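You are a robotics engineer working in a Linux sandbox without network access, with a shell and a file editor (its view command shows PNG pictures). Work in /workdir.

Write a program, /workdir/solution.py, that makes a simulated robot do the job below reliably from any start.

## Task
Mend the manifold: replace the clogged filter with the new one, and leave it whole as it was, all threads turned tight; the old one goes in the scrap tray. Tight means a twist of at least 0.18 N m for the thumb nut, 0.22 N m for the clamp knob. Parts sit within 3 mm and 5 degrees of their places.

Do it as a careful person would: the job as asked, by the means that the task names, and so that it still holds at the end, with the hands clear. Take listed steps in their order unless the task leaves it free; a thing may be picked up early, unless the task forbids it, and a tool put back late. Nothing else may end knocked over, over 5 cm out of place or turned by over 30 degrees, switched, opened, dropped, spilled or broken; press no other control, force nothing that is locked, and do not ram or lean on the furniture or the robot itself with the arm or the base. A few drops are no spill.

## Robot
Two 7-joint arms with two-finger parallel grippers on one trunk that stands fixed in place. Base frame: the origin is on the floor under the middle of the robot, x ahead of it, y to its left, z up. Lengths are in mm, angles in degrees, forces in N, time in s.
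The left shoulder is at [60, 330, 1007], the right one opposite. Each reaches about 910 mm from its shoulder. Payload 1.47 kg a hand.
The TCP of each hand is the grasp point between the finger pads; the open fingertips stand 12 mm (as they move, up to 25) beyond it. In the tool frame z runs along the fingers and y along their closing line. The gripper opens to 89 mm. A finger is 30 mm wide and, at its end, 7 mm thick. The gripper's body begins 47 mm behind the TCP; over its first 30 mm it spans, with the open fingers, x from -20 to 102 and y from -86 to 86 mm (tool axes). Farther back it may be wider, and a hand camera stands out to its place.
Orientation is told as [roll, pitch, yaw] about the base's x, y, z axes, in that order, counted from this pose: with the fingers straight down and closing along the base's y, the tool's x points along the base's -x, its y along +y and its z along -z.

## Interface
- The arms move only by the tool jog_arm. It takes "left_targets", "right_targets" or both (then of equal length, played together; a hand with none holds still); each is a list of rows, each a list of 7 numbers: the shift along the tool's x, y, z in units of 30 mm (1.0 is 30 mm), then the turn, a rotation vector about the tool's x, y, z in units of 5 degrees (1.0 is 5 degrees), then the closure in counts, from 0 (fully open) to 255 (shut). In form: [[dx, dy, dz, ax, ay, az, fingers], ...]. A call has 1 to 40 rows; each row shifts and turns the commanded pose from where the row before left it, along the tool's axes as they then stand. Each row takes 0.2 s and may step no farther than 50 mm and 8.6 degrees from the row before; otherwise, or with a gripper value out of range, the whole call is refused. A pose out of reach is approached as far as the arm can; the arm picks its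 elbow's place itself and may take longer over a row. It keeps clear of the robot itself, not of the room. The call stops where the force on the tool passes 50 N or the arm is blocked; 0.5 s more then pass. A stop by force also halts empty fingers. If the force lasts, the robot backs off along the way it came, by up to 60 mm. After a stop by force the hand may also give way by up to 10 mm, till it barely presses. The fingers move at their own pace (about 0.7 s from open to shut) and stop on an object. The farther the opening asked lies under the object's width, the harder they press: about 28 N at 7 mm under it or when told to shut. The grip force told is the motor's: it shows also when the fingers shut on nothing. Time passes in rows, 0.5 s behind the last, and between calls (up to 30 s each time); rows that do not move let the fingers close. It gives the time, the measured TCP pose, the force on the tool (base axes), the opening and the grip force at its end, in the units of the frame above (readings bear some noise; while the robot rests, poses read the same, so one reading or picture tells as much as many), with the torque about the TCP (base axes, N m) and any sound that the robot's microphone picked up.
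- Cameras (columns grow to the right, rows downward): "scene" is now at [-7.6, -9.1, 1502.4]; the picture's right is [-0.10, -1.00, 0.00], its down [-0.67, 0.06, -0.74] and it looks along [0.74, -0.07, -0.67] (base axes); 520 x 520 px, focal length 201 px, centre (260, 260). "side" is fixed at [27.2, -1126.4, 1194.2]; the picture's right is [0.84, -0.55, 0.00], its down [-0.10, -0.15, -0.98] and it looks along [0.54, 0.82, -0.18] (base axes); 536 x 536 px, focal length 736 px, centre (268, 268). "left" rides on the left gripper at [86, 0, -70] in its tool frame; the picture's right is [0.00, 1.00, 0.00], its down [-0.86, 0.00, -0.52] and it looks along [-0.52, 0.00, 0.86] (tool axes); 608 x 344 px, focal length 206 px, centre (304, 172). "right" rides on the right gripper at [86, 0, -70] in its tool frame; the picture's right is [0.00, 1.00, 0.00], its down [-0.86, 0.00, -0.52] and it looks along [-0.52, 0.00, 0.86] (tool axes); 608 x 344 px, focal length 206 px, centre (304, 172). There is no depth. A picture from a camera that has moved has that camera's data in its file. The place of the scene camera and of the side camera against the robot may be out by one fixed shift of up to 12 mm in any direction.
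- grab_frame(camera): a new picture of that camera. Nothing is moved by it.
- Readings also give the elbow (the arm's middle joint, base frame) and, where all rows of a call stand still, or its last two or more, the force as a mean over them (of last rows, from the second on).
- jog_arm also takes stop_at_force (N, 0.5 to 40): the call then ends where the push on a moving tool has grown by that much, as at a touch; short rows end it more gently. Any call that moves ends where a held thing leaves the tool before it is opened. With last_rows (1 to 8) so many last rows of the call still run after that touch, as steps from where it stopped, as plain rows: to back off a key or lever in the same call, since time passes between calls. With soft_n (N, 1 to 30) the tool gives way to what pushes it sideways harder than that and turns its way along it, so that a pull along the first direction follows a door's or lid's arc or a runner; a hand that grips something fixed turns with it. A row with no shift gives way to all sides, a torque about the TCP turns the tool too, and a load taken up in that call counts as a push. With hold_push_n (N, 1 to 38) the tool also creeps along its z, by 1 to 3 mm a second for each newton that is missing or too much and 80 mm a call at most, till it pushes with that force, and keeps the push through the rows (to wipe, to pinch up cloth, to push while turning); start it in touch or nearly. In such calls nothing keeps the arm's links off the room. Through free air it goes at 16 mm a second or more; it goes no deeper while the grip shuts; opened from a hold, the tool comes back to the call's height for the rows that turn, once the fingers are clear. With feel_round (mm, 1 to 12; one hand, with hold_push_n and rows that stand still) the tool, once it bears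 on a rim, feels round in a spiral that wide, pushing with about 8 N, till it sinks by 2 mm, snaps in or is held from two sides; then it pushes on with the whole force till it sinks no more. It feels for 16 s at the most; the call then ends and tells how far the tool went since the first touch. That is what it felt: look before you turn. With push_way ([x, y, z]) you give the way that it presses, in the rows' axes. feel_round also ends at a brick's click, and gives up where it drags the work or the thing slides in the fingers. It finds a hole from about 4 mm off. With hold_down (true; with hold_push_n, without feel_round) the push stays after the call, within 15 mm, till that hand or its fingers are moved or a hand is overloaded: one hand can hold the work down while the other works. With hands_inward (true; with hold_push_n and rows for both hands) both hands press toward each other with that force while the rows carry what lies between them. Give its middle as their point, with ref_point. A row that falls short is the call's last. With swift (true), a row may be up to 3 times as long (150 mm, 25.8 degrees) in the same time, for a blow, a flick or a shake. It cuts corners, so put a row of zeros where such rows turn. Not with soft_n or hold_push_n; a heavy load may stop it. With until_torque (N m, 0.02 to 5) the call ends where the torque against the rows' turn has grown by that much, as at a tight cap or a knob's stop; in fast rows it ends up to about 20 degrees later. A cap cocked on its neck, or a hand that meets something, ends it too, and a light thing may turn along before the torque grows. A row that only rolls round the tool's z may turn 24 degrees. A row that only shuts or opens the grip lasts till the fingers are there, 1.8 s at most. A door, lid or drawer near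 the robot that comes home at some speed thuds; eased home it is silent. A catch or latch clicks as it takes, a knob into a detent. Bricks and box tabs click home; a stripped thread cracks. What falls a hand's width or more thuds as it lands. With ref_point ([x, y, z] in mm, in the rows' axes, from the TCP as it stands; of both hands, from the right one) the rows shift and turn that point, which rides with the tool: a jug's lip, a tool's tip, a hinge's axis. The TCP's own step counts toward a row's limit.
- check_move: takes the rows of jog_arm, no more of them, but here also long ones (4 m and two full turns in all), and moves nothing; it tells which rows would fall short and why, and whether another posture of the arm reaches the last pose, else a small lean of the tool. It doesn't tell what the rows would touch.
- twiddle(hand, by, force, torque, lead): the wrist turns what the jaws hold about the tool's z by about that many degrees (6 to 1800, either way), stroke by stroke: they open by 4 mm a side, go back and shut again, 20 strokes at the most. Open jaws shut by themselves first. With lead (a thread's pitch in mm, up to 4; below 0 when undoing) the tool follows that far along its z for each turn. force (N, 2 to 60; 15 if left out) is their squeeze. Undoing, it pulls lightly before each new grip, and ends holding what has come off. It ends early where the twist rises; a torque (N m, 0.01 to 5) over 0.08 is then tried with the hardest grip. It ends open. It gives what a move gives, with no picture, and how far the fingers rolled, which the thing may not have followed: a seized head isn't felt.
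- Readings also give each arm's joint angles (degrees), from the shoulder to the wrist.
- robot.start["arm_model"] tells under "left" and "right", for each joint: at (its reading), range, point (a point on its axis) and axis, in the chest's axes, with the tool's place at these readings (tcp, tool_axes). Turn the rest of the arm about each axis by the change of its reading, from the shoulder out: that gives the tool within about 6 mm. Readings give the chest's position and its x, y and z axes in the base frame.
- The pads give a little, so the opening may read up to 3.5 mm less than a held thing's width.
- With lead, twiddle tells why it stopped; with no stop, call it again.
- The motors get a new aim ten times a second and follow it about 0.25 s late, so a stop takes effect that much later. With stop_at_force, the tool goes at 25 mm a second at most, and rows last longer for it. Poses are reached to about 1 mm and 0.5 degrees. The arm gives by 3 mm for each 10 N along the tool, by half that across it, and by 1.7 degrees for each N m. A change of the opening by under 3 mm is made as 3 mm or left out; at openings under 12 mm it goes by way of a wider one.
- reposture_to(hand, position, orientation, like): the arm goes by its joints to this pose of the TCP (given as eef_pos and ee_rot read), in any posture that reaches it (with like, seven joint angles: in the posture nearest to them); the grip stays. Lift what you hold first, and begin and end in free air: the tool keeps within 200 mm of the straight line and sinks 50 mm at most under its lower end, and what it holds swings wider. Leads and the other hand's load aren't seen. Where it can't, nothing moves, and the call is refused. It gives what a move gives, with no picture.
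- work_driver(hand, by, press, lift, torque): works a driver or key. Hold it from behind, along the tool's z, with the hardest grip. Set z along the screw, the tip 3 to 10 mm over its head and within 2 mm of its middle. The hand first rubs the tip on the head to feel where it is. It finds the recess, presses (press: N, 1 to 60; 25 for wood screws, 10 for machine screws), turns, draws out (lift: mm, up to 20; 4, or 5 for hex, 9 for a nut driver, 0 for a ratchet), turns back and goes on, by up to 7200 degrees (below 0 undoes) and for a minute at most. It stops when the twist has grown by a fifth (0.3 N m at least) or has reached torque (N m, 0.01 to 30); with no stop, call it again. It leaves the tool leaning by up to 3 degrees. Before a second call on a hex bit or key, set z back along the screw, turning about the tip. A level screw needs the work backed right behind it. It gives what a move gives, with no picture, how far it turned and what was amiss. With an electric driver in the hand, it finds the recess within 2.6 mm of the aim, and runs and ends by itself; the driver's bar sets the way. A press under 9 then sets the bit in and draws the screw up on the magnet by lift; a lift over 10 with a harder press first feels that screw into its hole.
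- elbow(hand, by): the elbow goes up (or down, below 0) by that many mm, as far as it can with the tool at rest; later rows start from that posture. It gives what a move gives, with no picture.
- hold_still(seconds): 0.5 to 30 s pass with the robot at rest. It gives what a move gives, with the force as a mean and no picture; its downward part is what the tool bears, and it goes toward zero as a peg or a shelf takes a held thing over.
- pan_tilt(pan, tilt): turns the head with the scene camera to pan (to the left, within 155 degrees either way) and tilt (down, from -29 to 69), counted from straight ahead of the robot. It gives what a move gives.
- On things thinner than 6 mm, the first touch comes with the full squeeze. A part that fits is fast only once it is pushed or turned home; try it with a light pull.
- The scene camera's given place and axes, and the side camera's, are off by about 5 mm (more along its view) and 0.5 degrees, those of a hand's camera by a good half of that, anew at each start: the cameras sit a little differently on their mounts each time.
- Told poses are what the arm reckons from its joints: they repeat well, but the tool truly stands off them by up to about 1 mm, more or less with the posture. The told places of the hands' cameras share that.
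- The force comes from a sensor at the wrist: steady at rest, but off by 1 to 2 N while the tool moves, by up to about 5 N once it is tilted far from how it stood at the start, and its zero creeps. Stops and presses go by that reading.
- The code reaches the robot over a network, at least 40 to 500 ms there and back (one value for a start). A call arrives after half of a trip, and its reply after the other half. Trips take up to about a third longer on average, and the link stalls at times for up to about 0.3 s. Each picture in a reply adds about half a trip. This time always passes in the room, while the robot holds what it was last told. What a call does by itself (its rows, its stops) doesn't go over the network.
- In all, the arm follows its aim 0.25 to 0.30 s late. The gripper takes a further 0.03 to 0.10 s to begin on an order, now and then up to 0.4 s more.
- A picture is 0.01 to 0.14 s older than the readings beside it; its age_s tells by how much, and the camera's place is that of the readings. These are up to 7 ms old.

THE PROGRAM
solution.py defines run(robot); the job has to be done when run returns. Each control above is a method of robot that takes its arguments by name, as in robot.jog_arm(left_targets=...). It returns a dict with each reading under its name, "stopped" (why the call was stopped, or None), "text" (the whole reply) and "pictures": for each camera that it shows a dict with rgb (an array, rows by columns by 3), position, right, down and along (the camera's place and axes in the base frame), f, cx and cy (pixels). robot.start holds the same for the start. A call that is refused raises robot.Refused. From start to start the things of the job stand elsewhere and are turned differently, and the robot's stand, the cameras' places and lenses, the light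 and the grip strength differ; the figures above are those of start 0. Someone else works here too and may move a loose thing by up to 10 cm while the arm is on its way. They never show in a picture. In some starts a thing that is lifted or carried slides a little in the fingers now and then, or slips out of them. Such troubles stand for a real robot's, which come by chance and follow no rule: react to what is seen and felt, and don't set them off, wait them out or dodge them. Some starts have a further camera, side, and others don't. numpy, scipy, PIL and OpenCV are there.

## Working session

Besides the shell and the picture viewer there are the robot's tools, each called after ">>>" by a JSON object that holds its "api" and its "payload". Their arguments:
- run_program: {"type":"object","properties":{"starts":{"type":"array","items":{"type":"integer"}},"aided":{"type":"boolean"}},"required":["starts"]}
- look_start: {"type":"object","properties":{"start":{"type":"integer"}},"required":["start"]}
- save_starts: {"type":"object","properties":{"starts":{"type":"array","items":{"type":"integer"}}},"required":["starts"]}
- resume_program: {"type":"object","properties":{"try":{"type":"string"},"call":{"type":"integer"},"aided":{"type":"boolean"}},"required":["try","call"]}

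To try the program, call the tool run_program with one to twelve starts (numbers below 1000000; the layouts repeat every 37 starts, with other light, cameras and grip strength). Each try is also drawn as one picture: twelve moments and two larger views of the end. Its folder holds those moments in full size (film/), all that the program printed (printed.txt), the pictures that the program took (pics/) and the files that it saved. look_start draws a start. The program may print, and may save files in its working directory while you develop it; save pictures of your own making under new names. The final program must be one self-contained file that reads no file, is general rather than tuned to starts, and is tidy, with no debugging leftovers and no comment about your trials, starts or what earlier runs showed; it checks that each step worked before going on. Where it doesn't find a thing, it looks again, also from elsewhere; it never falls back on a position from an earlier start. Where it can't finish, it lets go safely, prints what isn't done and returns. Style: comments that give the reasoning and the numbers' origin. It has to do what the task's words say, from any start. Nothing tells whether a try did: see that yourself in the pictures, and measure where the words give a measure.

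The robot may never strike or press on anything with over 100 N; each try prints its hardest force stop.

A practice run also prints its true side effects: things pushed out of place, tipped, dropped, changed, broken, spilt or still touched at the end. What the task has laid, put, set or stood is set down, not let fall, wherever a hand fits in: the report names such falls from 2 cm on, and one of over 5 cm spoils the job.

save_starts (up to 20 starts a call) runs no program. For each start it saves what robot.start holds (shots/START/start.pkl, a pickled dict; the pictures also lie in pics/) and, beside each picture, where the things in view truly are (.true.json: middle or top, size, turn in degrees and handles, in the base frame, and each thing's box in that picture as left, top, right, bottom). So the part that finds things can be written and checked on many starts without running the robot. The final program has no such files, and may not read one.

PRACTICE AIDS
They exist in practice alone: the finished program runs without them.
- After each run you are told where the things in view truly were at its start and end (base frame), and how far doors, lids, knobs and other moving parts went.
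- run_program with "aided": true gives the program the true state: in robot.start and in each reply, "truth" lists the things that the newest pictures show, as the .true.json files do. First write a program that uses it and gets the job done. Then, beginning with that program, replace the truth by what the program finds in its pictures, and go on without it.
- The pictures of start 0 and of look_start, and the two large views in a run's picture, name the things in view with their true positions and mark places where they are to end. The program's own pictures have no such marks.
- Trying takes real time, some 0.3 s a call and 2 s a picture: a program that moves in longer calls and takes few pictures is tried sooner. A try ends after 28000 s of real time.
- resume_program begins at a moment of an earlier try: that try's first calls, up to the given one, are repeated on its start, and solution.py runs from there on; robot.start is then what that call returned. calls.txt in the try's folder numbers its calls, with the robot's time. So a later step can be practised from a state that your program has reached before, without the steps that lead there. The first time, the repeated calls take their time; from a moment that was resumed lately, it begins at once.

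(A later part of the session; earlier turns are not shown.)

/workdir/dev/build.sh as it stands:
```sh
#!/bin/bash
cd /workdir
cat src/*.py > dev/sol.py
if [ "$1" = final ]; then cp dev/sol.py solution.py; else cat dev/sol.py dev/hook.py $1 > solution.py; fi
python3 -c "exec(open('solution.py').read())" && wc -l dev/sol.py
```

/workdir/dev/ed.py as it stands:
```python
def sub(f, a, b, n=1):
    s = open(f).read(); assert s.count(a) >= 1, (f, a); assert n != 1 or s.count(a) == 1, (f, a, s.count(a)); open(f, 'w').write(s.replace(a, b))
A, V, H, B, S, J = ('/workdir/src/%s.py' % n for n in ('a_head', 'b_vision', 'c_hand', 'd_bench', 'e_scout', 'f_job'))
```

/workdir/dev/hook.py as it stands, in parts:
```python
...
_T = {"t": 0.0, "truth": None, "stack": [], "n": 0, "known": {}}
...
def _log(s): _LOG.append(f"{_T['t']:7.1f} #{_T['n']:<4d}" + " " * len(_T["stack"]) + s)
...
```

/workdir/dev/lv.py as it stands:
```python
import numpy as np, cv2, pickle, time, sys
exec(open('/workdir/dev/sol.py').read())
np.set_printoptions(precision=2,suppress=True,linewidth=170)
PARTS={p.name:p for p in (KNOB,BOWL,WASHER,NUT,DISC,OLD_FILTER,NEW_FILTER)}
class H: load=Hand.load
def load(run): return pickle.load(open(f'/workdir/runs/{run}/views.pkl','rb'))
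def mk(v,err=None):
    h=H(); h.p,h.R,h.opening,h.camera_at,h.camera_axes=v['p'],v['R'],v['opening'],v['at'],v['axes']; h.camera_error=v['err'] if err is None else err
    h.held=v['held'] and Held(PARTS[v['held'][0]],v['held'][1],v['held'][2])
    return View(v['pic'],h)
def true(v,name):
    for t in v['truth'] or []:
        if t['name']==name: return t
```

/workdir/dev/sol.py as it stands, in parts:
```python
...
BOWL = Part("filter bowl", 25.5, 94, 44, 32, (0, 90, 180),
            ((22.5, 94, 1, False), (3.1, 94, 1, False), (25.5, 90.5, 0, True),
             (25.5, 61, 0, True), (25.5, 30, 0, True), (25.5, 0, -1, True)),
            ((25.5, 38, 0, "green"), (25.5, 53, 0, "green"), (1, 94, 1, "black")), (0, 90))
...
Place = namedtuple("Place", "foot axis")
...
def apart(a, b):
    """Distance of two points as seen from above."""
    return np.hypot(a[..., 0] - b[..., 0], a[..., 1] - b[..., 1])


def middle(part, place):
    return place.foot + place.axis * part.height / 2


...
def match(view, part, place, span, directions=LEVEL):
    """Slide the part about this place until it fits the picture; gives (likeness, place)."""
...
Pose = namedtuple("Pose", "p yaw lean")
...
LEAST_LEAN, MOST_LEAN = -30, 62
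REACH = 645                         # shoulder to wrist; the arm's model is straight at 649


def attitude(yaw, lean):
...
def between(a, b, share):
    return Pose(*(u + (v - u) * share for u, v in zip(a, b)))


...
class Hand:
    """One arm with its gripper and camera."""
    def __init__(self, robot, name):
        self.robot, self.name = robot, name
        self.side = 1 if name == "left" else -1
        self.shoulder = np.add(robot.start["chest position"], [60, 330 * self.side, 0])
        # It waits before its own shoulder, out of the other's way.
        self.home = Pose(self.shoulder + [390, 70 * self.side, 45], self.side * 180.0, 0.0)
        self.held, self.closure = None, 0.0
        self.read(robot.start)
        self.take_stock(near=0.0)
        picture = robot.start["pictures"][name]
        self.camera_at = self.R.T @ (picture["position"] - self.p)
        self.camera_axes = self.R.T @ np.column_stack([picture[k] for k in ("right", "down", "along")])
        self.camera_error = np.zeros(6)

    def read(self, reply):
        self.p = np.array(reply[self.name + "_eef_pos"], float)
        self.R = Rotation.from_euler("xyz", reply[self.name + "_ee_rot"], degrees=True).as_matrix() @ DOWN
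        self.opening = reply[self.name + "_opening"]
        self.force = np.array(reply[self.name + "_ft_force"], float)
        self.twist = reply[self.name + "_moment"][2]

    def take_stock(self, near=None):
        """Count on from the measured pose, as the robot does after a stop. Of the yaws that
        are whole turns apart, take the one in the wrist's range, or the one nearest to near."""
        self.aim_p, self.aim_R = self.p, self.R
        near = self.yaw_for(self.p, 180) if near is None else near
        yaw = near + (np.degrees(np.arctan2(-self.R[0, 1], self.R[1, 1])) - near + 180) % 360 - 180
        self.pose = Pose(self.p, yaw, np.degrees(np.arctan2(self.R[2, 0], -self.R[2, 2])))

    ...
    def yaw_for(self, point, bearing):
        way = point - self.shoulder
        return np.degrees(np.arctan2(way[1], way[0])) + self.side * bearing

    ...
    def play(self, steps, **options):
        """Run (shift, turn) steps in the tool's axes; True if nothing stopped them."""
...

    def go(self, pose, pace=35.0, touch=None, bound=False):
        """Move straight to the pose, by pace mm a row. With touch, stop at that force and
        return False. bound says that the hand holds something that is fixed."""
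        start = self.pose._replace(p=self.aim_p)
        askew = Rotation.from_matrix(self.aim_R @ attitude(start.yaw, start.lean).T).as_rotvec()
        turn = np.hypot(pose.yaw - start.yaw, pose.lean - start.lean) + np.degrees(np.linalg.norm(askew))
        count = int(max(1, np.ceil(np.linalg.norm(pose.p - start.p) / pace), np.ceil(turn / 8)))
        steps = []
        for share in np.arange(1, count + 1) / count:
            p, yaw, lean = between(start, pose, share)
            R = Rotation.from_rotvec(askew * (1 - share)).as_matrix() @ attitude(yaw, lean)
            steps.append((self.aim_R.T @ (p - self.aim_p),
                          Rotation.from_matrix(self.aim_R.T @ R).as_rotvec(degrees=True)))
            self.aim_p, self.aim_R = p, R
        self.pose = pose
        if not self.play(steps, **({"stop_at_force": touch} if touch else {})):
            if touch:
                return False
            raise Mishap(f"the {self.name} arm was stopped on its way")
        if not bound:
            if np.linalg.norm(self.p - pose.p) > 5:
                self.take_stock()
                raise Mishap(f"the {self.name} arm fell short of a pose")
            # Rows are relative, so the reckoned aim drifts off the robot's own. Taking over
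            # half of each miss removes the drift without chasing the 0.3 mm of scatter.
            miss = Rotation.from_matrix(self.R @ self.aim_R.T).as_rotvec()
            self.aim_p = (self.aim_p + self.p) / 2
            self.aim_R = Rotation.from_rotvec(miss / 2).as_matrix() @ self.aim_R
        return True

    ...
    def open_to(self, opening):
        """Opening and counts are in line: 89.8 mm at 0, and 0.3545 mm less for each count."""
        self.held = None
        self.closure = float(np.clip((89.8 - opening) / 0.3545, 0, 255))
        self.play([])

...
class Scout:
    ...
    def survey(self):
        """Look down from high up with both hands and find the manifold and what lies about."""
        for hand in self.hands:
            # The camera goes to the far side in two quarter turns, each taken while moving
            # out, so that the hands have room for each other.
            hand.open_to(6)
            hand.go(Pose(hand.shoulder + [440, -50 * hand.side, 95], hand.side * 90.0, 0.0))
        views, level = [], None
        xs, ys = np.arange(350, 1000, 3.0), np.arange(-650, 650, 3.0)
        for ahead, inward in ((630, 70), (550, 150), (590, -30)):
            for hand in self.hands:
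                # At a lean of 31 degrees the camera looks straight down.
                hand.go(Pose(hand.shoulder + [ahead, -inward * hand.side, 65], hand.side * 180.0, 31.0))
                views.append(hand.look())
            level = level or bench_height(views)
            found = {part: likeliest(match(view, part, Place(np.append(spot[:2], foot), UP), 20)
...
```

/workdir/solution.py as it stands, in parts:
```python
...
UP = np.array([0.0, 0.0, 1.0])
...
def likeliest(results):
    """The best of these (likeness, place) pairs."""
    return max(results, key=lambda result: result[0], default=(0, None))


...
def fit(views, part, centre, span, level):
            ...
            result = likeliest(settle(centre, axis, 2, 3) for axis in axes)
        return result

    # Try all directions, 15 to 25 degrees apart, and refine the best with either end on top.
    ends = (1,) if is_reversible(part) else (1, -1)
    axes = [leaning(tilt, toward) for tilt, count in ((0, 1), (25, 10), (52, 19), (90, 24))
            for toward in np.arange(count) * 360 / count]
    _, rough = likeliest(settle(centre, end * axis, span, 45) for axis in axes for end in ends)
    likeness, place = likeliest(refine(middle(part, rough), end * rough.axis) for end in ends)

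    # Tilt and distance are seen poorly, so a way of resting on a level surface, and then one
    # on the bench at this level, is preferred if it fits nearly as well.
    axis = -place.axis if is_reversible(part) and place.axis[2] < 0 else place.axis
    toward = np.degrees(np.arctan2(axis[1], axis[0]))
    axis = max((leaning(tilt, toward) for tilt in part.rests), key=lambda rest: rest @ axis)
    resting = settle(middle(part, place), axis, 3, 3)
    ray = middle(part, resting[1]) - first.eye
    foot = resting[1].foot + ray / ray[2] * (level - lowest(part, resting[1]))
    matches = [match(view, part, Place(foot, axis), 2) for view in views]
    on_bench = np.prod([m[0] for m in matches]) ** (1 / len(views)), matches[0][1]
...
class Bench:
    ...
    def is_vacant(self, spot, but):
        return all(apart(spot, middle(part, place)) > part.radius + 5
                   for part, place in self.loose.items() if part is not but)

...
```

```bash
cd /workdir; python3 - <<'EOF'
exec(open('/workdir/dev/ed.py').read())
sub(H, '''        self.read(robot.start)
        self.take_stock(near=0.0)
''', '''        self.read(robot.start)
        self.take_stock(near=self.yaw_for(self.p, 180 + robot.start[name + "_joint angles"][6]))
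''')
sub(H, '''    def go(self, pose, pace''', '''    def take_posture(self):
        """Whatever the arm's posture is, bring its elbow up and its camera half way round."""
        pose = Pose(self.shoulder + [440, -50 * self.side, 95], self.side * 90.0, 0.0)
        try:
            self.read(self.robot.reposture_to(hand=self.name, position=pose.p.tolist(),
                                              orientation=[0, 0, pose.yaw], like=ELBOW_UP))
            self.take_stock()
        except self.robot.Refused:
            pass                        # then the straight way has to do
        self.go(pose)

    def go(self, pose, pace''')
sub(H, '''REACH = 645                         # shoulder to wrist; the arm's model is straight at 649
''', '''REACH = 645                         # shoulder to wrist; the arm's model is straight at 649
ELBOW_UP = [35, -7, -26, 102, -3, 85, -81]      # joint angles with the elbow over the shoulder
''')
sub(S, '''            # The camera goes to the far side in two quarter turns, each taken while moving
            # out, so that the hands have room for each other.
            hand.open_to(6)
            hand.go(Pose(hand.shoulder + [440, -50 * hand.side, 95], hand.side * 90.0, 0.0))
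''', '''            hand.open_to(6)             # shut fingers hide least of the picture
            hand.take_posture()
''')
EOF
dev/build.sh; for s in 39 46 47 48; do echo == $s; grep -E "> (bring|locate|park|put_on_post|put_in_tray|pick|release)|^.{14} *! (go|roll|grip)|SOUND|STOP|< (examine|locate)|< (park|put_on_post|put_in_tray|thread_on|screw_tight|set_down) = False" runs/053_start$s/trace.txt | cut -c9-130 | awk '{$1=$1};1' | sed 's/,fn//g' | tr '\n' ';' | cut -c1-2600; echo; done
```

```text
1514 dev/sol.py
== 39
#39 > bring(clamp knob,None);#95 > park(right);#104 > bring(fiber washer,None);#114 > park(right);#122 STOP stopped in row 8 (right hand): the held thing left the tool; the commanded pose is now the measured one;#122 ! go(right,([689.81 -419.27 773.10],-158.08,0.00),pace=5,touch=6) Dropped the fiber washer slipped from the finger;#124 > locate(fiber washer);#130 < examine = (0.92,([691.34 -424.60 740.63],[0.00 0.00 1.00]));#130 < locate = None loose middle [691.34 -424.60 742.63] axis [0.00 0.00 1.00];#130 > pick(fiber washer);#146 > park(right);#153 > bring(filter bowl,None);#163 > park(right);#175 > bring(thumb nut,None);#230 > park(right);#240 > bring(end disc,None);#250 > park(right);#262 > bring(clogged filter);#273 > put_in_tray(right);#283 > bring(new filter);#287 > pick(new filter);#301 > put_on_post(right);#311 > bring(end disc);#315 > pick(end disc);#329 > put_on_post(right);#339 > bring(thumb nut);#343 > pick(thumb nut);#357 > put_on_post(right);#450 > bring(filter bowl);#454 > pick(filter bowl);#468 > put_on_post(right);#480 > bring(fiber washer);#484 > pick(fiber washer);#498 > put_on_post(right);#507 > bring(clamp knob);#511 > pick(clamp knob);#525 > put_on_post(right);

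== 46
#40 > bring(clamp knob,None);#97 > park(left);#106 > bring(fiber washer,None);#116 > park(left);#126 > bring(filter bowl,None);#136 > park(left);#146 > bring(thumb nut,None);#202 STOP stopped in row 6 (left hand): the held thing left the tool; the commanded pose is now the measured one;#202 ! go(left,([640.49 50.22 934.85],289.27,0),pace=5,touch=15) Dropped the thumb nut slipped from the fingers;#204 > locate(thumb nut);#210 < examine = (0.72,([640.49 50.22 860.44],[0.00 0.00 1.00]));#210 < locate = None stack middle [640.49 50.22 866.24] axis [0.00 0.00 1.00];#221 > park(left);#232 > bring(end disc,None);#243 > park(left);#253 > bring(clogged filter);#263 > put_in_tray(left);#275 > bring(new filter);#279 > pick(new filter);#293 > park(right);#302 > pick(new filter);#314 > put_on_post(left);#328 > bring(end disc);#332 > pick(end disc);#347 > put_on_post(left);#357 > bring(thumb nut);#361 > pick(thumb nut);#375 > put_on_post(left);#462 > bring(filter bowl);#465 > pick(filter bowl);#481 > put_on_post(left);#491 > bring(fiber washer);#495 > pick(fiber washer);#510 > put_on_post(left);#519 > bring(clamp knob);#523 > pick(clamp knob);#537 > put_on_post(left);

== 47
#40 > bring(clamp knob,None);#96 > park(right);#105 > bring(fiber washer,None);#115 > park(right);#125 > bring(filter bowl,None);#135 > park(right);#145 > bring(thumb nut,None);#202 > park(right);#211 > bring(end disc,None);#221 > park(right);#231 > bring(clogged filter);#241 > park(right);#253 > pick(clogged filter);#268 > put_in_tray(left);#277 > bring(new filter);#281 > pick(new filter);#295 > put_on_post(right);#305 > locate(new filter);#312 < examine = (0.81,([689.92 -50.26 785.66],[0.00 0.00 1.00]));#312 < locate = None stack middle [689.92 -50.26 818.14] axis [0.00 0.00 1.00];#312 > bring(end disc);#316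 > pick(end disc);#330 > put_on_post(right);#341 > bring(thumb nut);#345 > pick(thumb nut);#359 > put_on_post(right);#429 > bring(filter bowl);#432 > pick(filter bowl);#445 > put_on_post(right);#482 > bring(fiber washer);#486 > pick(fiber washer);#501 > put_on_post(right);#514 > bring(clamp knob);#518 > pick(clamp knob);#532 > put_on_post(right);

== 48
#40 > bring(clamp knob,None);#97 > park(left);#106 > bring(fiber washer,None);#116 > park(left);#126 > bring(filter bowl,None);#137 > park(left);#149 > bring(thumb nut,None);#206 > park(left);#218 > bring(end disc,None);#228 > park(left);#240 > bring(clogged filter);#250 > put_in_tray(left);#262 > bring(new filter);#266 > pick(new filter);#282 > put_on_post(left);#292 > bring(end disc);#296 > pick(end disc);#310 > put_on_post(left);#312 STOP stopped in row 14 (left hand): the held thing left the tool; the commanded pose is now the measured one;#312 ! go(left,([674.54 206.27 819.87],154.24,0.00),pace=18) Dropped the end disc slipped from the fingers;#314 > locate(end disc);#320 < examine = (0.76,([685.06 209.81 739.81],[0.00 0.00 1.00]));#320 < locate = None loose middle [685.06 209.81 742.81] axis [0.00 0.00 1.00];#320 > pick(end disc);#334 > park(left);#345 > pick(end disc);#359 > put_on_post(left);#371 > bring(thumb nut);#375 > pick(thumb nut);#389 > put_on_post(left);#505 > bring(filter bowl);#509 > pick(filter bowl);#523 > put_on_post(left);#535 > bring(fiber washer);#539 > pick(fiber washer);#554 > put_on_post(left);#563 > bring(clamp knob);#567 > pick(clamp knob);#581 > put_on_post(left);
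```

```bash
cd /workdir; awk '{n=substr($2,2)+0; if ((n>=295 && n<=306) || (n>=432 && n<=482)) print}' runs/053_start47/trace.txt | cut -c9-190 | sed 's/ = True err/ T/; s/ = False err/ F/; s/axis.*moved/mv/' | awk '{$1=$1};1' | cut -c1-135
```

```text
#295 TRUTH new filter [772.0, -372.0, 809.0] tilt 0
#295 view46 right
#295 match view46 new filter 0.78 at [771.77 -372.66 780.12] mv [-0.00 0.00 0.68]
#295 < check_grip = view46
#295 < lift = right
#295 < pick = right
#295 > put_on_post(right)
#295 > carry(right,([687.84 -51.18 975.20],-156.06,10.00))
#296 go(right,([726.04 -206.55 845.20],-156.06,10.00),pace=18) T [0.16 -0.65 -1.00] z 844.2 yaw -156 F [-0.10 -0.40 0.10] M 0.000 w 27.
#297 go(right,([726.04 -206.55 965.20],-156.06,10.00),pace=35) T [0.26 1.05 -0.20] z 965.0 yaw -156 F [-0.10 -0.30 0.40] M 0.000 w 27.5
#298 go(right,([687.84 -51.18 975.20],-156.06,10.00),pace=35) T [-0.34 0.58 -0.50] z 974.7 yaw -156 F [-0.10 -0.50 0.10] M 0.000 w 27.5
#298 > thread_on(right,-156.06)
#298 > check_grip(right)
#299 TRUTH new filter [690.0, -50.0, 940.0] tilt 1
#299 view47 right
#299 match view47 end disc 0.56 at [628.74 -196.58 740.14] mv [-10.49 -3.53 0.00]
#299 match view47 new filter 0.83 at [689.42 -49.87 910.28] mv [0.00 0.00 0.65]
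#299 < check_grip = view47
#300 go(right,([687.84 -51.18 963.20],-156.06,10.00)) T [0.16 -0.82 0.80] z 964.0 yaw -156 F [-0.20 -0.30 0.00] M 0.000 w 27.5 g 28.0
#302 go(right,([687.84 -51.18 847.20],-156.06,10.00),pace=1.50,touch=5,bound=True) F [0.00 0.00 0.00] z 853.2 yaw -156 F [0.80 0.20 1.0
#302 < thread_on = True
#304 go(right,([686.50 -52.10 931.50],-156.12,9.90),pace=10) T [-0.90 -0.30 -0.30] z 931.2 yaw -156 F [0.00 -0.30 -0.10] M 0.000 w 41.6
#305 TRUTH new filter [689.0, -51.0, 818.0] tilt 0
#305 view48 right
#305 match view48 end disc 0.48 at [639.46 -188.65 740.14] mv [0.23 4.40 0.00]
#305 match view48 end disc 0.88 at [709.10 -293.25 740.14] mv [-2.14 -4.20 0.00]
#305 match view48 end disc 0.53 at [624.39 -206.18 740.14] mv [-26.84 -13.12 0.00]
#305 match view48 filter bowl 0.90 at [630.56 91.26 740.14] mv [-0.51 0.34 0.00]
#305 match view48 thumb nut 0.86 at [628.27 -272.31 740.14] mv [0.00 -0.87 0.00]
#305 match view48 fiber washer 0.86 at [709.94 -201.74 740.14] mv [0.00 -0.57 0.00]
#305 match view48 new filter 0.73 at [689.92 -50.26 792.02] mv [0.00 0.00 3.88]
#305 > locate(new filter)
#432 view65 left
#432 match view65 filter bowl 0.94 at [630.53 89.55 740.14] mv [-0.34 -2.47 0.00]
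#432 match view65 clamp knob 0.68 at [631.41 -189.97 740.14] mv [2.61 -1.30 0.00]
#432 < sight = True
#432 > pick(filter bowl,fn)
#432 > best_grasp(filter bowl,fn,71.00)
#432 < best_grasp = (right,180,10,([630.53 89.55 740.14],[0.00 0.00 1.00]))
#433 > measure(right,filter bowl,180,10)
#434 go(left,([449.90 400.00 1051.90],180.00,0.00),pace=35) T [-1.00 0.00 -0.50] z 1051.4 yaw 180 F [0.40 -0.50 -0.90] M -0.010 w 69.3 
#435 go(right,([630.53 89.55 875.14],-53.68,0),pace=35) T [-0.23 0.15 -0.74] z 874.4 yaw -54 F [-0.50 -0.20 0.10] M -0.010 w 70.8 g 0.0
#436 view66 right
#436 match view66 fiber washer 0.75 at [710.09 -201.73 740.14] mv [0.26 -2.27 0.00]
#436 match view66 filter bowl 0.78 at [631.38 89.29 740.14] mv [0.86 -0.26 0.00]
#436 match view66 clamp knob 0.12 at [641.89 -193.88 740.14] mv [10.48 -3.91 0.00]
#436 match view66 filter bowl 0.78 at [631.38 89.29 740.14] mv [0.86 -0.26 0.00]
#437 go(right,([624.79 85.33 874.52],-143.68,10),pace=35) T [-0.89 -0.23 -0.02] z 874.5 yaw -144 F [-0.30 -0.20 -0.20] M -0.010 w 70.8 
#438 view67 right
#438 match view67 clamp knob 0.37 at [628.38 -193.40 740.14] mv [-3.03 -3.43 0.00]
#438 match view67 fiber washer 0.00 at [701.66 -211.87 740.14] mv [-8.43 -10.14 0.00]
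#438 match view67 filter bowl 0.84 at [630.64 88.90 740.14] mv [-0.74 -0.39 0.00]
#438 match view67 filter bowl 0.84 at [630.66 88.89 740.14] mv [0.13 -0.66 0.00]
#438 fit (view67,view66) filter bowl from [630.53 89.55 787.14]: 0.81 middle [630.67 88.93 787.14] axis [0.00 0.00 1.00]
#438 < measure = ([631.27 89.37 740.14],[0.00 0.00 1.00])
#439 go(right,([630.37 88.71 864.48],-143.72,10),pace=35) T [-0.77 -0.01 -0.98] z 863.5 yaw -144 F [-0.10 0.00 0.40] M -0.010 w 70.8 g 
#440 go(right,([630.37 88.71 829.48],-143.72,10),pace=3,touch=6) T [-0.17 0.29 0.22] z 829.7 yaw -144 F [-0.30 -0.10 0.30] M -0.010 w 7
#441 go(right,([630.37 88.71 824.48],-143.72,10),pace=0.80,touch=3) T [0.03 0.09 0.72] z 825.2 yaw -144 F [-0.10 -0.10 0.10] M -0.010 w
#442 grip(right,filter bowl,([631.27 89.37 740.14],[0.00 0.00 1.00])) T [0.13 0.09 0.92] z 825.4 yaw -144 F [0.10 -0.10 0.00] M -0.010 
#442 > lift(right)
#443 view68 right
#443 match view68 filter bowl 0.88 at [631.27 89.37 741.66] mv [0.00 0.00 1.53]
#444 go(right,([630.37 88.71 864.48],-143.72,10),pace=5,touch=15) T [0.43 0.19 0.32] z 864.8 yaw -144 F [0.00 -0.20 -1.50] M -0.010 w 5
#444 > check_grip(right)
#445 TRUTH filter bowl [631.0, 90.0, 827.0] tilt 0
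#445 view69 right
#445 match view69 filter bowl 0.88 at [631.46 89.38 781.06] mv [0.00 0.00 1.52]
#445 < check_grip = view69
#445 < lift = right
#445 < pick = right
#445 > put_on_post(right)
#445 > carry(right,([689.04 -50.64 995.40],-156.06,10.00))
#446 go(right,([629.49 88.32 865.40],-156.06,10.00),pace=18) T [-0.29 -0.22 0.10] z 865.5 yaw -156 F [-0.10 -0.30 -1.50] M 0.000 w 50.4
#447 go(right,([629.49 88.32 995.40],-156.06,10.00),pace=35) T [-0.09 -0.42 0.80] z 996.2 yaw -156 F [-0.20 -0.10 -0.90] M -0.010 w 50.
#448 go(right,([689.04 -50.64 995.40],-156.06,10.00),pace=35) T [-0.24 -0.36 0.30] z 995.7 yaw -156 F [-0.40 -0.30 -1.50] M -0.010 w 50
#448 > thread_on(right,-156.06)
#448 > check_grip(right)
#449 TRUTH filter bowl [689.0, -50.0, 957.0] tilt 0
#449 view70 right
#449 match view70 filter bowl 0.87 at [689.62 -50.48 911.96] mv [0.00 -0.00 1.52]
#449 < check_grip = view70
#450 go(right,([689.04 -50.64 983.40],-156.06,10.00)) T [-0.34 -0.06 -0.30] z 983.1 yaw -156 F [-0.20 -0.20 -1.40] M -0.010 w 50.4 g 23
#452 go(right,([689.04 -50.64 863.40],-156.06,10.00),pace=1.50,touch=5,bound=True) F [0.00 0.00 0.00] z 886.3 yaw -156 F [-0.30 0.00 -1
#453 go(right,([687.80 -51.30 888.80],-156.08,10.20),bound=True) T [-0.80 -0.30 0.90] z 889.7 yaw -156 F [-0.20 0.10 -1.80] M -0.020 w 
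#453 > check_grip(right)
#454 TRUTH filter bowl [687.0, -52.0, 851.0] tilt 3
#454 view71 right
#454 match view71 filter bowl 0.78 at [688.19 -51.55 804.64] mv [-0.00 0.00 0.20]
#454 < check_grip = view71
#455 go(right,([689.04 -50.64 888.80],-156.06,10.00)) T [-0.64 0.04 0.60] z 889.4 yaw -156 F [-0.50 0.00 -1.60] M -0.020 w 50.4 g 23.0
#456 go(right,([689.04 -50.64 863.40],-156.06,10.00),pace=1.00,touch=5,bound=True) F [0.00 0.00 0.00] z 874.4 yaw -156 F [-0.30 -0.50 0
#457 go(right,([688.50 -50.70 876.90],-156.02,9.70),bound=True) T [-0.80 -0.30 0.20] z 877.1 yaw -156 F [-0.10 -0.10 -1.70] M -0.010 w 
#457 > check_grip(right)
#458 TRUTH filter bowl [688.0, -51.0, 839.0] tilt 3
#458 view72 right
#458 match view72 filter bowl 0.61 at [688.13 -50.96 798.23] mv [0.04 0.03 6.40]
#458 < check_grip = view72
#459 go(right,([689.84 -50.64 872.02],-156.06,10.00)) T [-0.54 -0.36 0.08] z 872.1 yaw -156 F [-0.70 -0.20 -1.70] M -0.010 w 50.4 g 22.
#460 go(right,([689.84 -50.64 858.53],-156.06,10.00),pace=1.00,touch=5,bound=True) F [0.00 0.00 0.00] z 869.5 yaw -156 F [-0.50 -0.30 0
#461 go(right,([689.50 -50.80 872.00],-156.06,10.40),bound=True) T [-0.20 -0.10 -0.30] z 871.7 yaw -156 F [-0.10 -0.20 -1.40] M 0.000 w
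#462 go(right,([689.44 -49.95 872.01],-156.06,10.00)) T [0.06 -0.95 -0.81] z 871.2 yaw -156 F [-0.10 -0.10 -1.60] M -0.010 w 50.4 g 23.
#463 go(right,([689.44 -49.95 858.53],-156.06,10.00),pace=1.00,touch=5,bound=True) F [0.00 0.00 0.00] z 869.6 yaw -156 F [-0.60 -0.20 0
#464 go(right,([689.60 -50.40 872.10],-156.02,9.80),bound=True) T [0.10 -0.20 -0.20] z 871.9 yaw -156 F [-0.20 -0.10 -1.70] M -0.010 w 
#465 go(right,([688.64 -49.95 872.10],-156.06,10.00)) T [0.36 -0.25 -1.00] z 871.1 yaw -156 F [0.30 -1.60 -1.70] M 0.000 w 50.4 g 23.3
#466 go(right,([688.64 -49.95 858.53],-156.06,10.00),pace=1.00,touch=5,bound=True) F [0.00 0.00 0.00] z 869.3 yaw -156 F [0.50 -1.20 0.
#467 go(right,([688.80 -50.30 871.80],-156.02,9.90),bound=True) T [0.10 0.20 -0.90] z 870.9 yaw -156 F [0.20 -2.10 -2.40] M -0.020 w 50
#468 go(right,([688.24 -50.64 871.80],-156.06,10.00)) T [0.46 0.54 0.40] z 872.2 yaw -156 F [2.10 -1.60 -2.10] M -0.010 w 50.4 g 22.9
#469 go(right,([688.24 -50.64 858.53],-156.06,10.00),pace=1.00,touch=5,bound=True) F [0.00 0.00 0.00] z 869.2 yaw -156 F [0.60 -1.20 0.
#470 go(right,([688.80 -50.30 871.70],-156.02,10.00),bound=True) T [-0.20 -0.20 -1.20] z 870.5 yaw -156 F [4.00 0.30 -3.10] M -0.010 w 
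#471 go(right,([688.64 -51.34 871.70],-156.06,10.00)) T [-0.04 0.54 -0.20] z 871.5 yaw -156 F [3.30 -0.20 -1.00] M -0.020 w 50.4 g 23.0
#472 go(right,([688.64 -51.34 858.53],-156.06,10.00),pace=1.00,touch=5,bound=True) F [0.00 0.00 0.00] z 869.4 yaw -156 F [3.90 0.50 -0.
#473 go(right,([688.50 -50.90 871.90],-156.48,10.40),bound=True) T [0.00 -0.10 -2.10] z 869.8 yaw -156 F [5.70 1.00 -3.60] M 0.000 w 50
#474 go(right,([689.44 -51.34 871.91],-156.06,10.00)) T [-0.74 0.24 -1.31] z 870.6 yaw -156 F [2.80 1.70 -2.50] M -0.010 w 50.4 g 23.1
#475 go(right,([689.44 -51.34 858.53],-156.06,10.00),pace=1.00,touch=5,bound=True) F [0.00 0.00 0.00] z 869.1 yaw -156 F [0.10 0.70 0.3
#476 go(right,([689.10 -51.10 871.60],-156.10,9.70),bound=True) T [-0.40 0.00 -0.30] z 871.3 yaw -156 F [1.40 1.70 -2.30] M 0.000 w 50.
#476 > check_grip(right)
#477 TRUTH filter bowl [689.0, -50.0, 833.0] tilt 0
#477 view73 right
#477 match view73 filter bowl 0.56 at [689.18 -50.89 787.48] mv [-0.02 -0.01 -3.43]
#477 < check_grip = view73
#478 go(right,([690.64 -50.64 876.55],-156.06,10.00)) T [-1.04 -0.66 -0.15] z 876.4 yaw -156 F [-0.80 -0.10 -1.90] M -0.010 w 50.4 g 22
#479 go(right,([690.64 -50.64 863.48],-156.06,10.00),pace=1.00,touch=5,bound=True) F [0.00 0.00 0.00] z 871.3 yaw -156 F [-1.70 -0.20 -
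#479 < thread_on = True
#481 go(right,([690.00 -50.40 931.67],-156.04,10.10),pace=10) T [0.10 -0.80 0.73] z 932.4 yaw -156 F [-0.30 -0.20 -0.20] M -0.010 w 64.
#482 TRUTH filter bowl [690.0, -50.0, 831.0] tilt 0
#482 view74 right
#482 match view74 fiber washer 0.86 at [710.37 -201.80 740.14] mv [0.21 0.21 0.00]
#482 match view74 filter bowl 0.60 at [689.92 -50.26 783.09] mv [0.00 0.00 -1.05]
#482 < put_on_post = True
#482 > bring(fiber washer,fn,fn)
#482 > sight(fiber washer)
```

```bash
cd /workdir; cat > dev/t_slide.py <<'EOF'
exec(open('/workdir/dev/lv.py').read())
import glob,os
n=0
for d in sum((sorted(glob.glob(f'runs/{a}_*')) for a in sys.argv[1:]),[]):
    V=load(os.path.basename(d)); base=None
    for i,v in enumerate(V):
        if not v['held'] or not v['stack']: continue
        p=PARTS[v['held'][0]]; view=None
        ms=[m for m in v['matches'] if m[0]==p.name and m[2]==12]
        if not ms: continue
        m=ms[0]; place=Place(*m[1]); est=(m[5][0]-place.foot)@place.axis if m[4]>0.3 else np.nan
        t=true(v,p.name); tr=(np.array(t['centre'])-middle(p,place))@place.axis if t else np.nan
        if v['stack'][-1].startswith('lift'): base=(est,tr,m[4]); continue
        n+=1; e,tt=est-base[0],tr-base[1]
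        if abs(e)>1.5 or abs(tt)>1.8:
            view=mk(v); stay=match(view,p,Place(place.foot+np.nan_to_num(base[0])*place.axis,place.axis),0.5,place.axis[None])[0]
            print(d[5:8],d[-2:],i,p.name[-6:],v['stack'][-2].split(':')[0],f"est {e:.1f} true {tt:.1f} like {m[4]:.2f} stay {stay:.2f} first {base[2]:.2f} base {base[0]:.1f} {base[1]:.1f}",'tilt',t and t['tilt'])
print(n)
EOF
python3 dev/t_slide.py 020 053 016
```

```text
020 23 86 washer thread_on est -2.0 true 0.6 like 0.58 stay 0.58 first 0.61 base 1.4 -0.3 tilt 0
020 24 63 mb nut thread_on est -0.7 true -2.3 like 0.75 stay 0.75 first 0.86 base 0.5 0.2 tilt 1
020 25 24 mb nut lift est 1.5 true 0.1 like 0.75 stay 0.72 first 0.64 base -0.7 0.3 tilt 0
020 25 25 mb nut park est -0.8 true -1.9 like 0.79 stay 0.79 first 0.64 base -0.7 0.3 tilt 0
020 25 29 d disc park est -1.5 true 0.1 like 0.84 stay 0.86 first 0.65 base 1.7 0.7 tilt 1
020 25 79 r bowl park est -10.1 true -26.6 like 0.61 stay 0.01 first 0.39 base 3.2 0.4 tilt 16
020 25 80 r bowl set_down est 1.1 true -16.8 like 0.63 stay 0.63 first 0.39 base 3.2 0.4 tilt 14
020 25 81 r bowl park est 0.9 true -16.7 like 0.63 stay 0.63 first 0.39 base 3.2 0.4 tilt 14
020 25 82 r bowl set_down est 0.9 true -17.5 like 0.63 stay 0.63 first 0.39 base 3.2 0.4 tilt 12
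020 25 83 r bowl park est 0.9 true -17.5 like 0.63 stay 0.63 first 0.39 base 3.2 0.4 tilt 12
020 25 84 r bowl set_down est 1.0 true -17.7 like 0.61 stay 0.61 first 0.39 base 3.2 0.4 tilt 10
020 25 85 r bowl park est 1.0 true -17.7 like 0.60 stay 0.60 first 0.39 base 3.2 0.4 tilt 10
020 25 86 r bowl set_down est 1.3 true -17.5 like 0.61 stay 0.61 first 0.39 base 3.2 0.4 tilt 8
020 25 109 p knob thread_on est -5.0 true -4.8 like 0.90 stay 0.31 first 0.78 base 0.1 1.2 tilt 1
020 27 113 p knob park est -5.4 true -6.2 like 0.89 stay 0.19 first 0.87 base 0.3 0.3 tilt 1
020 28 16 washer lift est -1.8 true 0.0 like 0.64 stay 0.65 first 0.48 base 0.6 0.3 tilt 0
020 31 33 filter put_in_tray est 1.7 true -0.2 like 0.91 stay 0.91 first 0.80 base 0.3 0.1 tilt 0
020 32 35 filter put_in_tray est 2.4 true 0.2 like 0.91 stay 0.91 first 0.82 base 0.2 -0.1 tilt 0
020 33 16 washer lift est -2.4 true 0.1 like 0.60 stay 0.60 first 0.53 base 1.1 0.0 tilt 0
020 33 17 washer park est 1.9 true 2.1 like 0.64 stay 0.61 first 0.53 base 1.1 0.0 tilt 0
020 33 68 washer thread_on est -1.9 true 0.1 like 0.59 stay 0.56 first 0.84 base 0.5 0.0 tilt 0
020 35 33 filter put_in_tray est 1.6 true 0.3 like 0.91 stay 0.91 first 0.82 base 0.1 0.6 tilt 0
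053 37 16 washer lift est -2.8 true 0.3 like 0.56 stay 0.54 first 0.50 base 2.0 -0.2 tilt 0
053 37 17 washer park est 2.0 true 3.0 like 0.51 stay 0.44 first 0.50 base 2.0 -0.2 tilt 0
053 37 69 washer thread_on est -1.8 true -0.8 like 0.56 stay 0.56 first 0.80 base 1.1 -0.2 tilt 0
053 39 54 d disc thread_on est -1.6 true -1.8 like 0.90 stay 0.90 first 0.92 base 0.8 -0.6 tilt 0
053 41 32 filter lift est 2.0 true -0.1 like 0.87 stay 0.87 first 0.80 base 1.8 -0.0 tilt 0
053 41 33 filter put_in_tray est -0.9 true -2.1 like 0.92 stay 0.92 first 0.80 base 1.8 -0.0 tilt 0
053 43 32 filter lift est 2.2 true 0.7 like 0.83 stay 0.83 first 0.81 base 0.3 -0.0 tilt 0
053 43 33 filter put_in_tray est 0.4 true -2.6 like 0.89 stay 0.89 first 0.81 base 0.3 -0.0 tilt 1
053 44 32 filter lift est 2.0 true -0.4 like 0.84 stay 0.84 first 0.81 base 1.6 -0.7 tilt 0
053 44 33 filter put_in_tray est -0.2 true -2.8 like 0.93 stay 0.93 first 0.81 base 1.6 -0.7 tilt 0
053 47 72 r bowl thread_on est 4.9 true 0.3 like 0.61 stay 0.42 first 0.88 base 1.5 -0.1 tilt 3
053 47 73 r bowl thread_on est -5.0 true -4.8 like 0.56 stay 0.40 first 0.88 base 1.5 -0.1 tilt 0
053 48 81 washer lift est -2.2 true -0.1 like 0.62 stay 0.62 first 0.79 base 1.3 0.2 tilt 0
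053 48 82 washer thread_on est 0.1 true 2.4 like 0.63 stay 0.63 first 0.79 base 1.3 0.2 tilt 0
016 19 13 p knob park est -2.7 true -2.3 like 0.91 stay 0.87 first 0.89 base 0.3 -0.7 tilt 0
016 19 29 d disc park est 3.9 true 4.6 like 0.88 stay 0.48 first 0.69 base 1.5 -0.4 tilt 0
016 19 56 mb nut thread_on est -4.5 true -4.6 like 0.73 stay 0.54 first 0.84 base 1.3 0.1 tilt 0
699
```

```bash
cd /workdir; python3 - <<'EOF'
exec(open('/workdir/dev/lv.py').read())
for run,i in (('020_start25',78),('020_start25',79),('053_start47',70),('053_start47',71),('053_start47',72)):
    V=load(run); v=V[i]; view=mk(v); m=[m for m in v['matches'] if m[0]=='filter bowl' and m[2]==12][0]; place=Place(*m[1])
    print(run,i,v['stack'][-2:],[f"{s}:{match(view,BOWL,Place(place.foot+s*place.axis,place.axis),1.5,place.axis[None])[0]:.2f}" for s in range(-36,13,3)])
ims=[load('020_start25')[i]['pic']['rgb'] for i in (78,79)]+[load('053_start47')[i]['pic']['rgb'] for i in (70,72)]
cv2.imwrite('dev/m.png',cv2.cvtColor(np.vstack([np.hstack(ims[:2]),np.hstack(ims[2:])]),cv2.COLOR_RGB2BGR))
EOF
awk '{n=substr($2,2)+0; if (n>=470 && n<=530) print}' runs/020_start25/trace.txt | grep -vE "match|view|check_grip" | cut -c9-190 | sed 's/ = True err/ T/; s/ = False err/ F/; s/axis.*moved/mv/' | awk '{$1=$1};1' | cut -c1-110 | grep -n -m1 -A45 "park"
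```

```text
020_start25 78 ['lift:', 'check_grip:'] ['-36:0.00', '-33:0.00', '-30:0.00', '-27:0.00', '-24:0.00', '-21:0.00', '-18:0.00', '-15:0.00', '-12:0.00', '-9:0.00', '-6:0.00', '-3:0.00', '0:0.04', '3:0.44', '6:0.48', '9:0.36', '12:0.00']
020_start25 79 ['park:', 'check_grip:'] ['-36:0.00', '-33:0.00', '-30:0.00', '-27:0.00', '-24:0.00', '-21:0.00', '-18:0.00', '-15:0.16', '-12:0.41', '-9:0.57', '-6:0.59', '-3:0.63', '0:0.44', '3:0.09', '6:0.00', '9:0.00', '12:0.00']
053_start47 70 ['thread_on:', 'check_grip:'] ['-36:0.01', '-33:0.00', '-30:0.00', '-27:0.00', '-24:0.00', '-21:0.13', '-18:0.15', '-15:0.15', '-12:0.17', '-9:0.20', '-6:0.20', '-3:0.67', '0:0.87', '3:0.87', '6:0.65', '9:0.28', '12:0.18']
053_start47 71 ['thread_on:', 'check_grip:'] ['-36:0.01', '-33:0.00', '-30:0.00', '-27:0.00', '-24:0.00', '-21:0.00', '-18:0.06', '-15:0.20', '-12:0.19', '-9:0.33', '-6:0.35', '-3:0.77', '0:0.78', '3:0.79', '6:0.43', '9:0.30', '12:0.20']
053_start47 72 ['thread_on:', 'check_grip:'] ['-36:0.09', '-33:0.09', '-30:0.09', '-27:0.05', '-24:0.00', '-21:0.00', '-18:0.08', '-15:0.16', '-12:0.20', '-9:0.47', '-6:0.45', '-3:0.43', '0:0.42', '3:0.44', '6:0.60', '9:0.61', '12:0.20']
18:#481 > park(right,fn)
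19-#481 > free_spot(right,fn)
20-#481 < free_spot = ([609.78 -520.15 739.32],([611.09 -520.61 823.13],-199.08,62.00))
21-#481 > carry(right,([611.09 -520.61 863.13],-199.08,62.00))
22-#482 go(right,([611.09 -520.61 863.13],-199.08,62.00),pace=18) T [-0.19 0.31 -0.23] z 862.9 yaw -199 F [0.00 2
23-#483 TRUTH filter bowl [635.0, -528.0, 799.0] tilt 16
24-#483 > set_down(right,[609.78 -520.15 739.32])
25-#484 go(right,([612.42 -521.07 840.15],-199.08,62.00),pace=5,touch=6) F [0.00 0.00 0.00] z 855.5 yaw -199 F [0
26-#485 go(right,([611.09 -520.61 863.13],-199.08,62.00),pace=10) T [-0.59 -0.29 -0.23] z 862.9 yaw -199 F [0.40 
27-#486 TRUTH filter bowl [632.0, -528.0, 799.0] tilt 14
28-#486 < set_down = False
29-#486 > free_spot(right,fn)
30-#486 < free_spot = ([609.78 -520.15 739.32],([612.42 -521.07 833.15],-199.08,62.00))
31-#486 > carry(right,([612.42 -521.07 873.15],-199.08,62.00))
32-#487 go(right,([612.42 -521.07 873.15],-199.08,62.00),pace=18) T [-0.92 0.47 -0.25] z 872.9 yaw -199 F [0.40 2
33-#488 TRUTH filter bowl [633.0, -528.0, 809.0] tilt 14
34-#488 > set_down(right,[609.78 -520.15 739.32])
35-#489 go(right,([612.42 -521.07 840.15],-199.08,62.00),pace=5,touch=6) F [0.00 0.00 0.00] z 855.3 yaw -199 F [0
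36-#490 go(right,([612.42 -521.07 873.15],-199.08,62.00),pace=10) T [-0.72 0.57 -0.55] z 872.6 yaw -199 F [0.20 2
37-#491 TRUTH filter bowl [633.0, -528.0, 808.0] tilt 12
38-#491 < set_down = False
39-#491 > free_spot(right,fn)
40-#491 < free_spot = ([609.78 -520.15 739.32],([612.42 -521.07 833.15],-199.08,62.00))
41-#491 > carry(right,([612.42 -521.07 873.15],-199.08,62.00))
42-#492 > set_down(right,[609.78 -520.15 739.32])
43-#493 go(right,([612.42 -521.07 840.15],-199.08,62.00),pace=5,touch=6) F [0.00 0.00 0.00] z 855.2 yaw -199 F [0
44-#494 go(right,([612.42 -521.07 873.15],-199.08,62.00),pace=10) T [-0.52 0.87 -0.45] z 872.7 yaw -199 F [0.00 2
45-#495 TRUTH filter bowl [631.0, -527.0, 808.0] tilt 10
46-#495 < set_down = False
47-#495 > free_spot(right,fn)
48-#495 < free_spot = ([609.78 -520.15 739.32],([612.42 -521.07 833.15],-199.08,62.00))
49-#495 > carry(right,([612.42 -521.07 873.15],-199.08,62.00))
50-#496 > set_down(right,[609.78 -520.15 739.32])
51-#497 go(right,([612.42 -521.07 840.15],-199.08,62.00),pace=5,touch=6) F [0.00 0.00 0.00] z 854.8 yaw -199 F [0
52-#498 go(right,([612.42 -521.07 873.15],-199.08,62.00),pace=10) T [0.08 -0.03 -0.05] z 873.1 yaw -199 F [0.30 2
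53-#499 TRUTH filter bowl [631.0, -527.0, 809.0] tilt 8
54-#499 < set_down = False
55-#499 ! park(right,fn) Mishap could not stand the filter bowl on the bench
56-#499 > release(right)
57-#500 go(right,([612.50 -521.10 818.18],-199.08,61.90),pace=2,touch=4,bound=True) F [0.00 0.00 0.00] z 854.7 ya
58-#500 > leave(right,filter bowl,([603.53 -518.59 764.42],[0.13 -0.04 0.99]))
59-#502 go(right,([612.40 -521.50 911.70],-199.08,62.00),pace=10) T [-0.30 0.60 0.10] z 911.8 yaw -199 F [0.50 2.
60-#502 > locate(filter bowl)
61-#504 > examine(filter bowl,[609.74 -520.66 786.32])
62-#505 go(right,([594.46 -489.16 878.32],-154.13,0),pace=35) T [-0.46 -0.34 0.28] z 878.6 yaw -154 F [0.10 -0.30
63-#506 TRUTH filter bowl [636.0, -529.0, 787.0] tilt 0
```

View /workdir/dev/m.png

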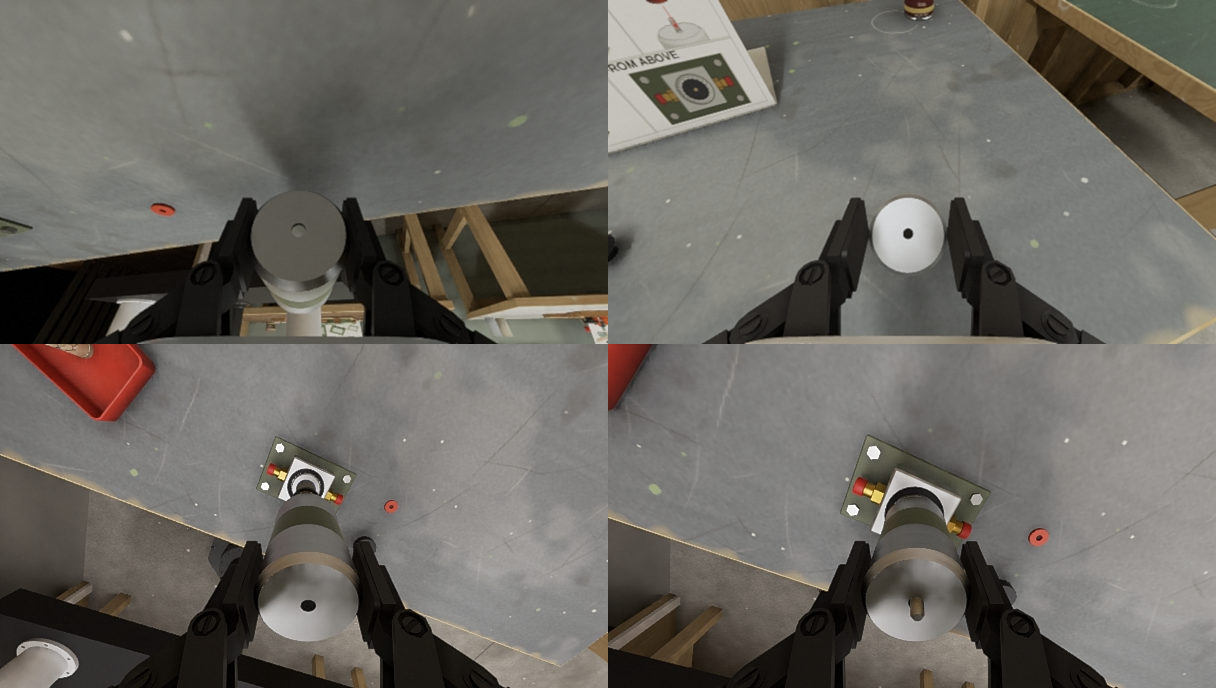

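```bash
cd /workdir; python3 - <<'EOF'
exec(open('/workdir/dev/ed.py').read())
sub(S, '''            likeness, place = likeliest(
                match(view, part, Place(np.append(spot[:2], bench.level), UP), 12 + part.radius)
                for spot in spots)
''', '''            results = (match(view, part, Place(np.append(spot[:2], bench.level), UP), 12 + part.radius)
                       for spot in spots)
            likeness, place = likeliest(r for r in results if bench.is_vacant(r[1].foot, but=part))
''')
import glob,re
for d in sorted(glob.glob('runs/0[12][0-9]_*')+glob.glob('runs/053_*')):
    try: L=open(d+'/trace.txt').read().split('\n')
    except: continue
    if 'survey' not in L[0]: continue
    if '_inject' in open(d+'/solution.py').read() or 'induce' in open(d+'/solution.py').read(): continue
    tg=None
    for i,l in enumerate(L):
        if re.search(r' grip\(',l): tg=float(l.split()[0])
        if re.search(r'! (go|roll)\(.*Dropped',l):
            row=re.search(r'row (\d+)',L[i-1]); prev=[x for x in L[:i] if re.search(r' go\(',x)][-1]
            print(d[5:],f"held {float(l.split()[0])-tg:.1f}s",row and row[0],'from',re.search(r'\[.*?\]',prev)[0],re.sub(r'\s+',' ',l[14:150]).replace('Dropped the','').replace('slipped from the fingers',''))
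EOF
```

```text
013_start2 held 5.9s None from [690.50 -149.60 930.50]  ! go(right,([750.50 -469.62 902.50],-161.41,0)) Dropped 
013_start9 held 2.7s row 4 from [740.72 169.34 767.96]  ! go(left,([740.72 169.34 782.96],166.72,0),pace=5) Dropped 
020_start25 held 2.1s row 7 from [580.08 -499.82 764.36]  ! go(right,([580.08 -499.82 804.40],-198.08,0),pace=5,touch=15)  end disc 
020_start25 held 4.7s row 5 from [760.31 -369.84 863.84]  ! go(right,([705.23 -246.16 863.50],-158.37,0.00),pace=18)  filter bowl 
020_start26 held 4.6s row 5 from [725.76 -222.39 845.31]  ! go(right,([711.30 -192.78 845.60],-154.20,0.00),pace=18)  new filter 
020_start27 held 7.8s None from [640.62 0.46 935.40]  ! go(left,([725.79 135.92 935.40],150.43,0),pace=35)  end disc 
053_start39 held 16.9s row 8 from [689.81 -419.27 806.10]  ! go(right,([689.81 -419.27 773.10],-158.08,0.00),pace=5,touch=6)  fiber washer 
053_start46 held 7.7s row 6 from [640.49 50.22 893.30]  ! go(left,([640.49 50.22 934.85],289.27,0),pace=5,touch=15)  thumb nut 
053_start48 held 8.8s row 14 from [730.25 459.77 819.87]  ! go(left,([674.54 206.27 819.87],154.24,0.00),pace=18)  end disc 
```

```bash
cd /workdir; cat > dev/inject.py <<'EOF'

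_go_inject = Hand.go
_I = {"rng": None, "n": 0, "left": 5}
def _inject(h, pose, **k):
    b = _T["job"].bench
    if _I["rng"] is None: _I["rng"] = np.random.default_rng(int(abs(sum(h.robot.start["left_eef_pos"]) * 1000)) + 1)
    rng = _I["rng"]
    if (h.held and b and _I["left"] and not k.get("touch") and apart(h.pose.p, pose.p) > 90 and min(apart(h.pose.p, b.post), apart(pose.p, b.post)) < 40
            and rng.random() < 0.42):
        _I["left"] -= 1; u = rng.uniform(0.05, 0.95); a = h.pose
        _go_inject(h, between(a, pose, u), **k)
        held, closure = h.held, h.closure
        print(f"inject {held.part.name} {apart(h.p, b.post):.0f} off #{_T['n']}", end="; "); _log("INJECT")
        h.held = None; h.closure = closure - 45
        _go_inject(h, between(a, pose, min(u + 0.15, 1.05)), pace=12)
        h.held, h.closure = held, closure
        h.play([])
    return _go_inject(h, pose, **k)
Hand.go = _inject
EOF
dev/build.sh dev/inject.py
```

```text
1514 dev/sol.py
```

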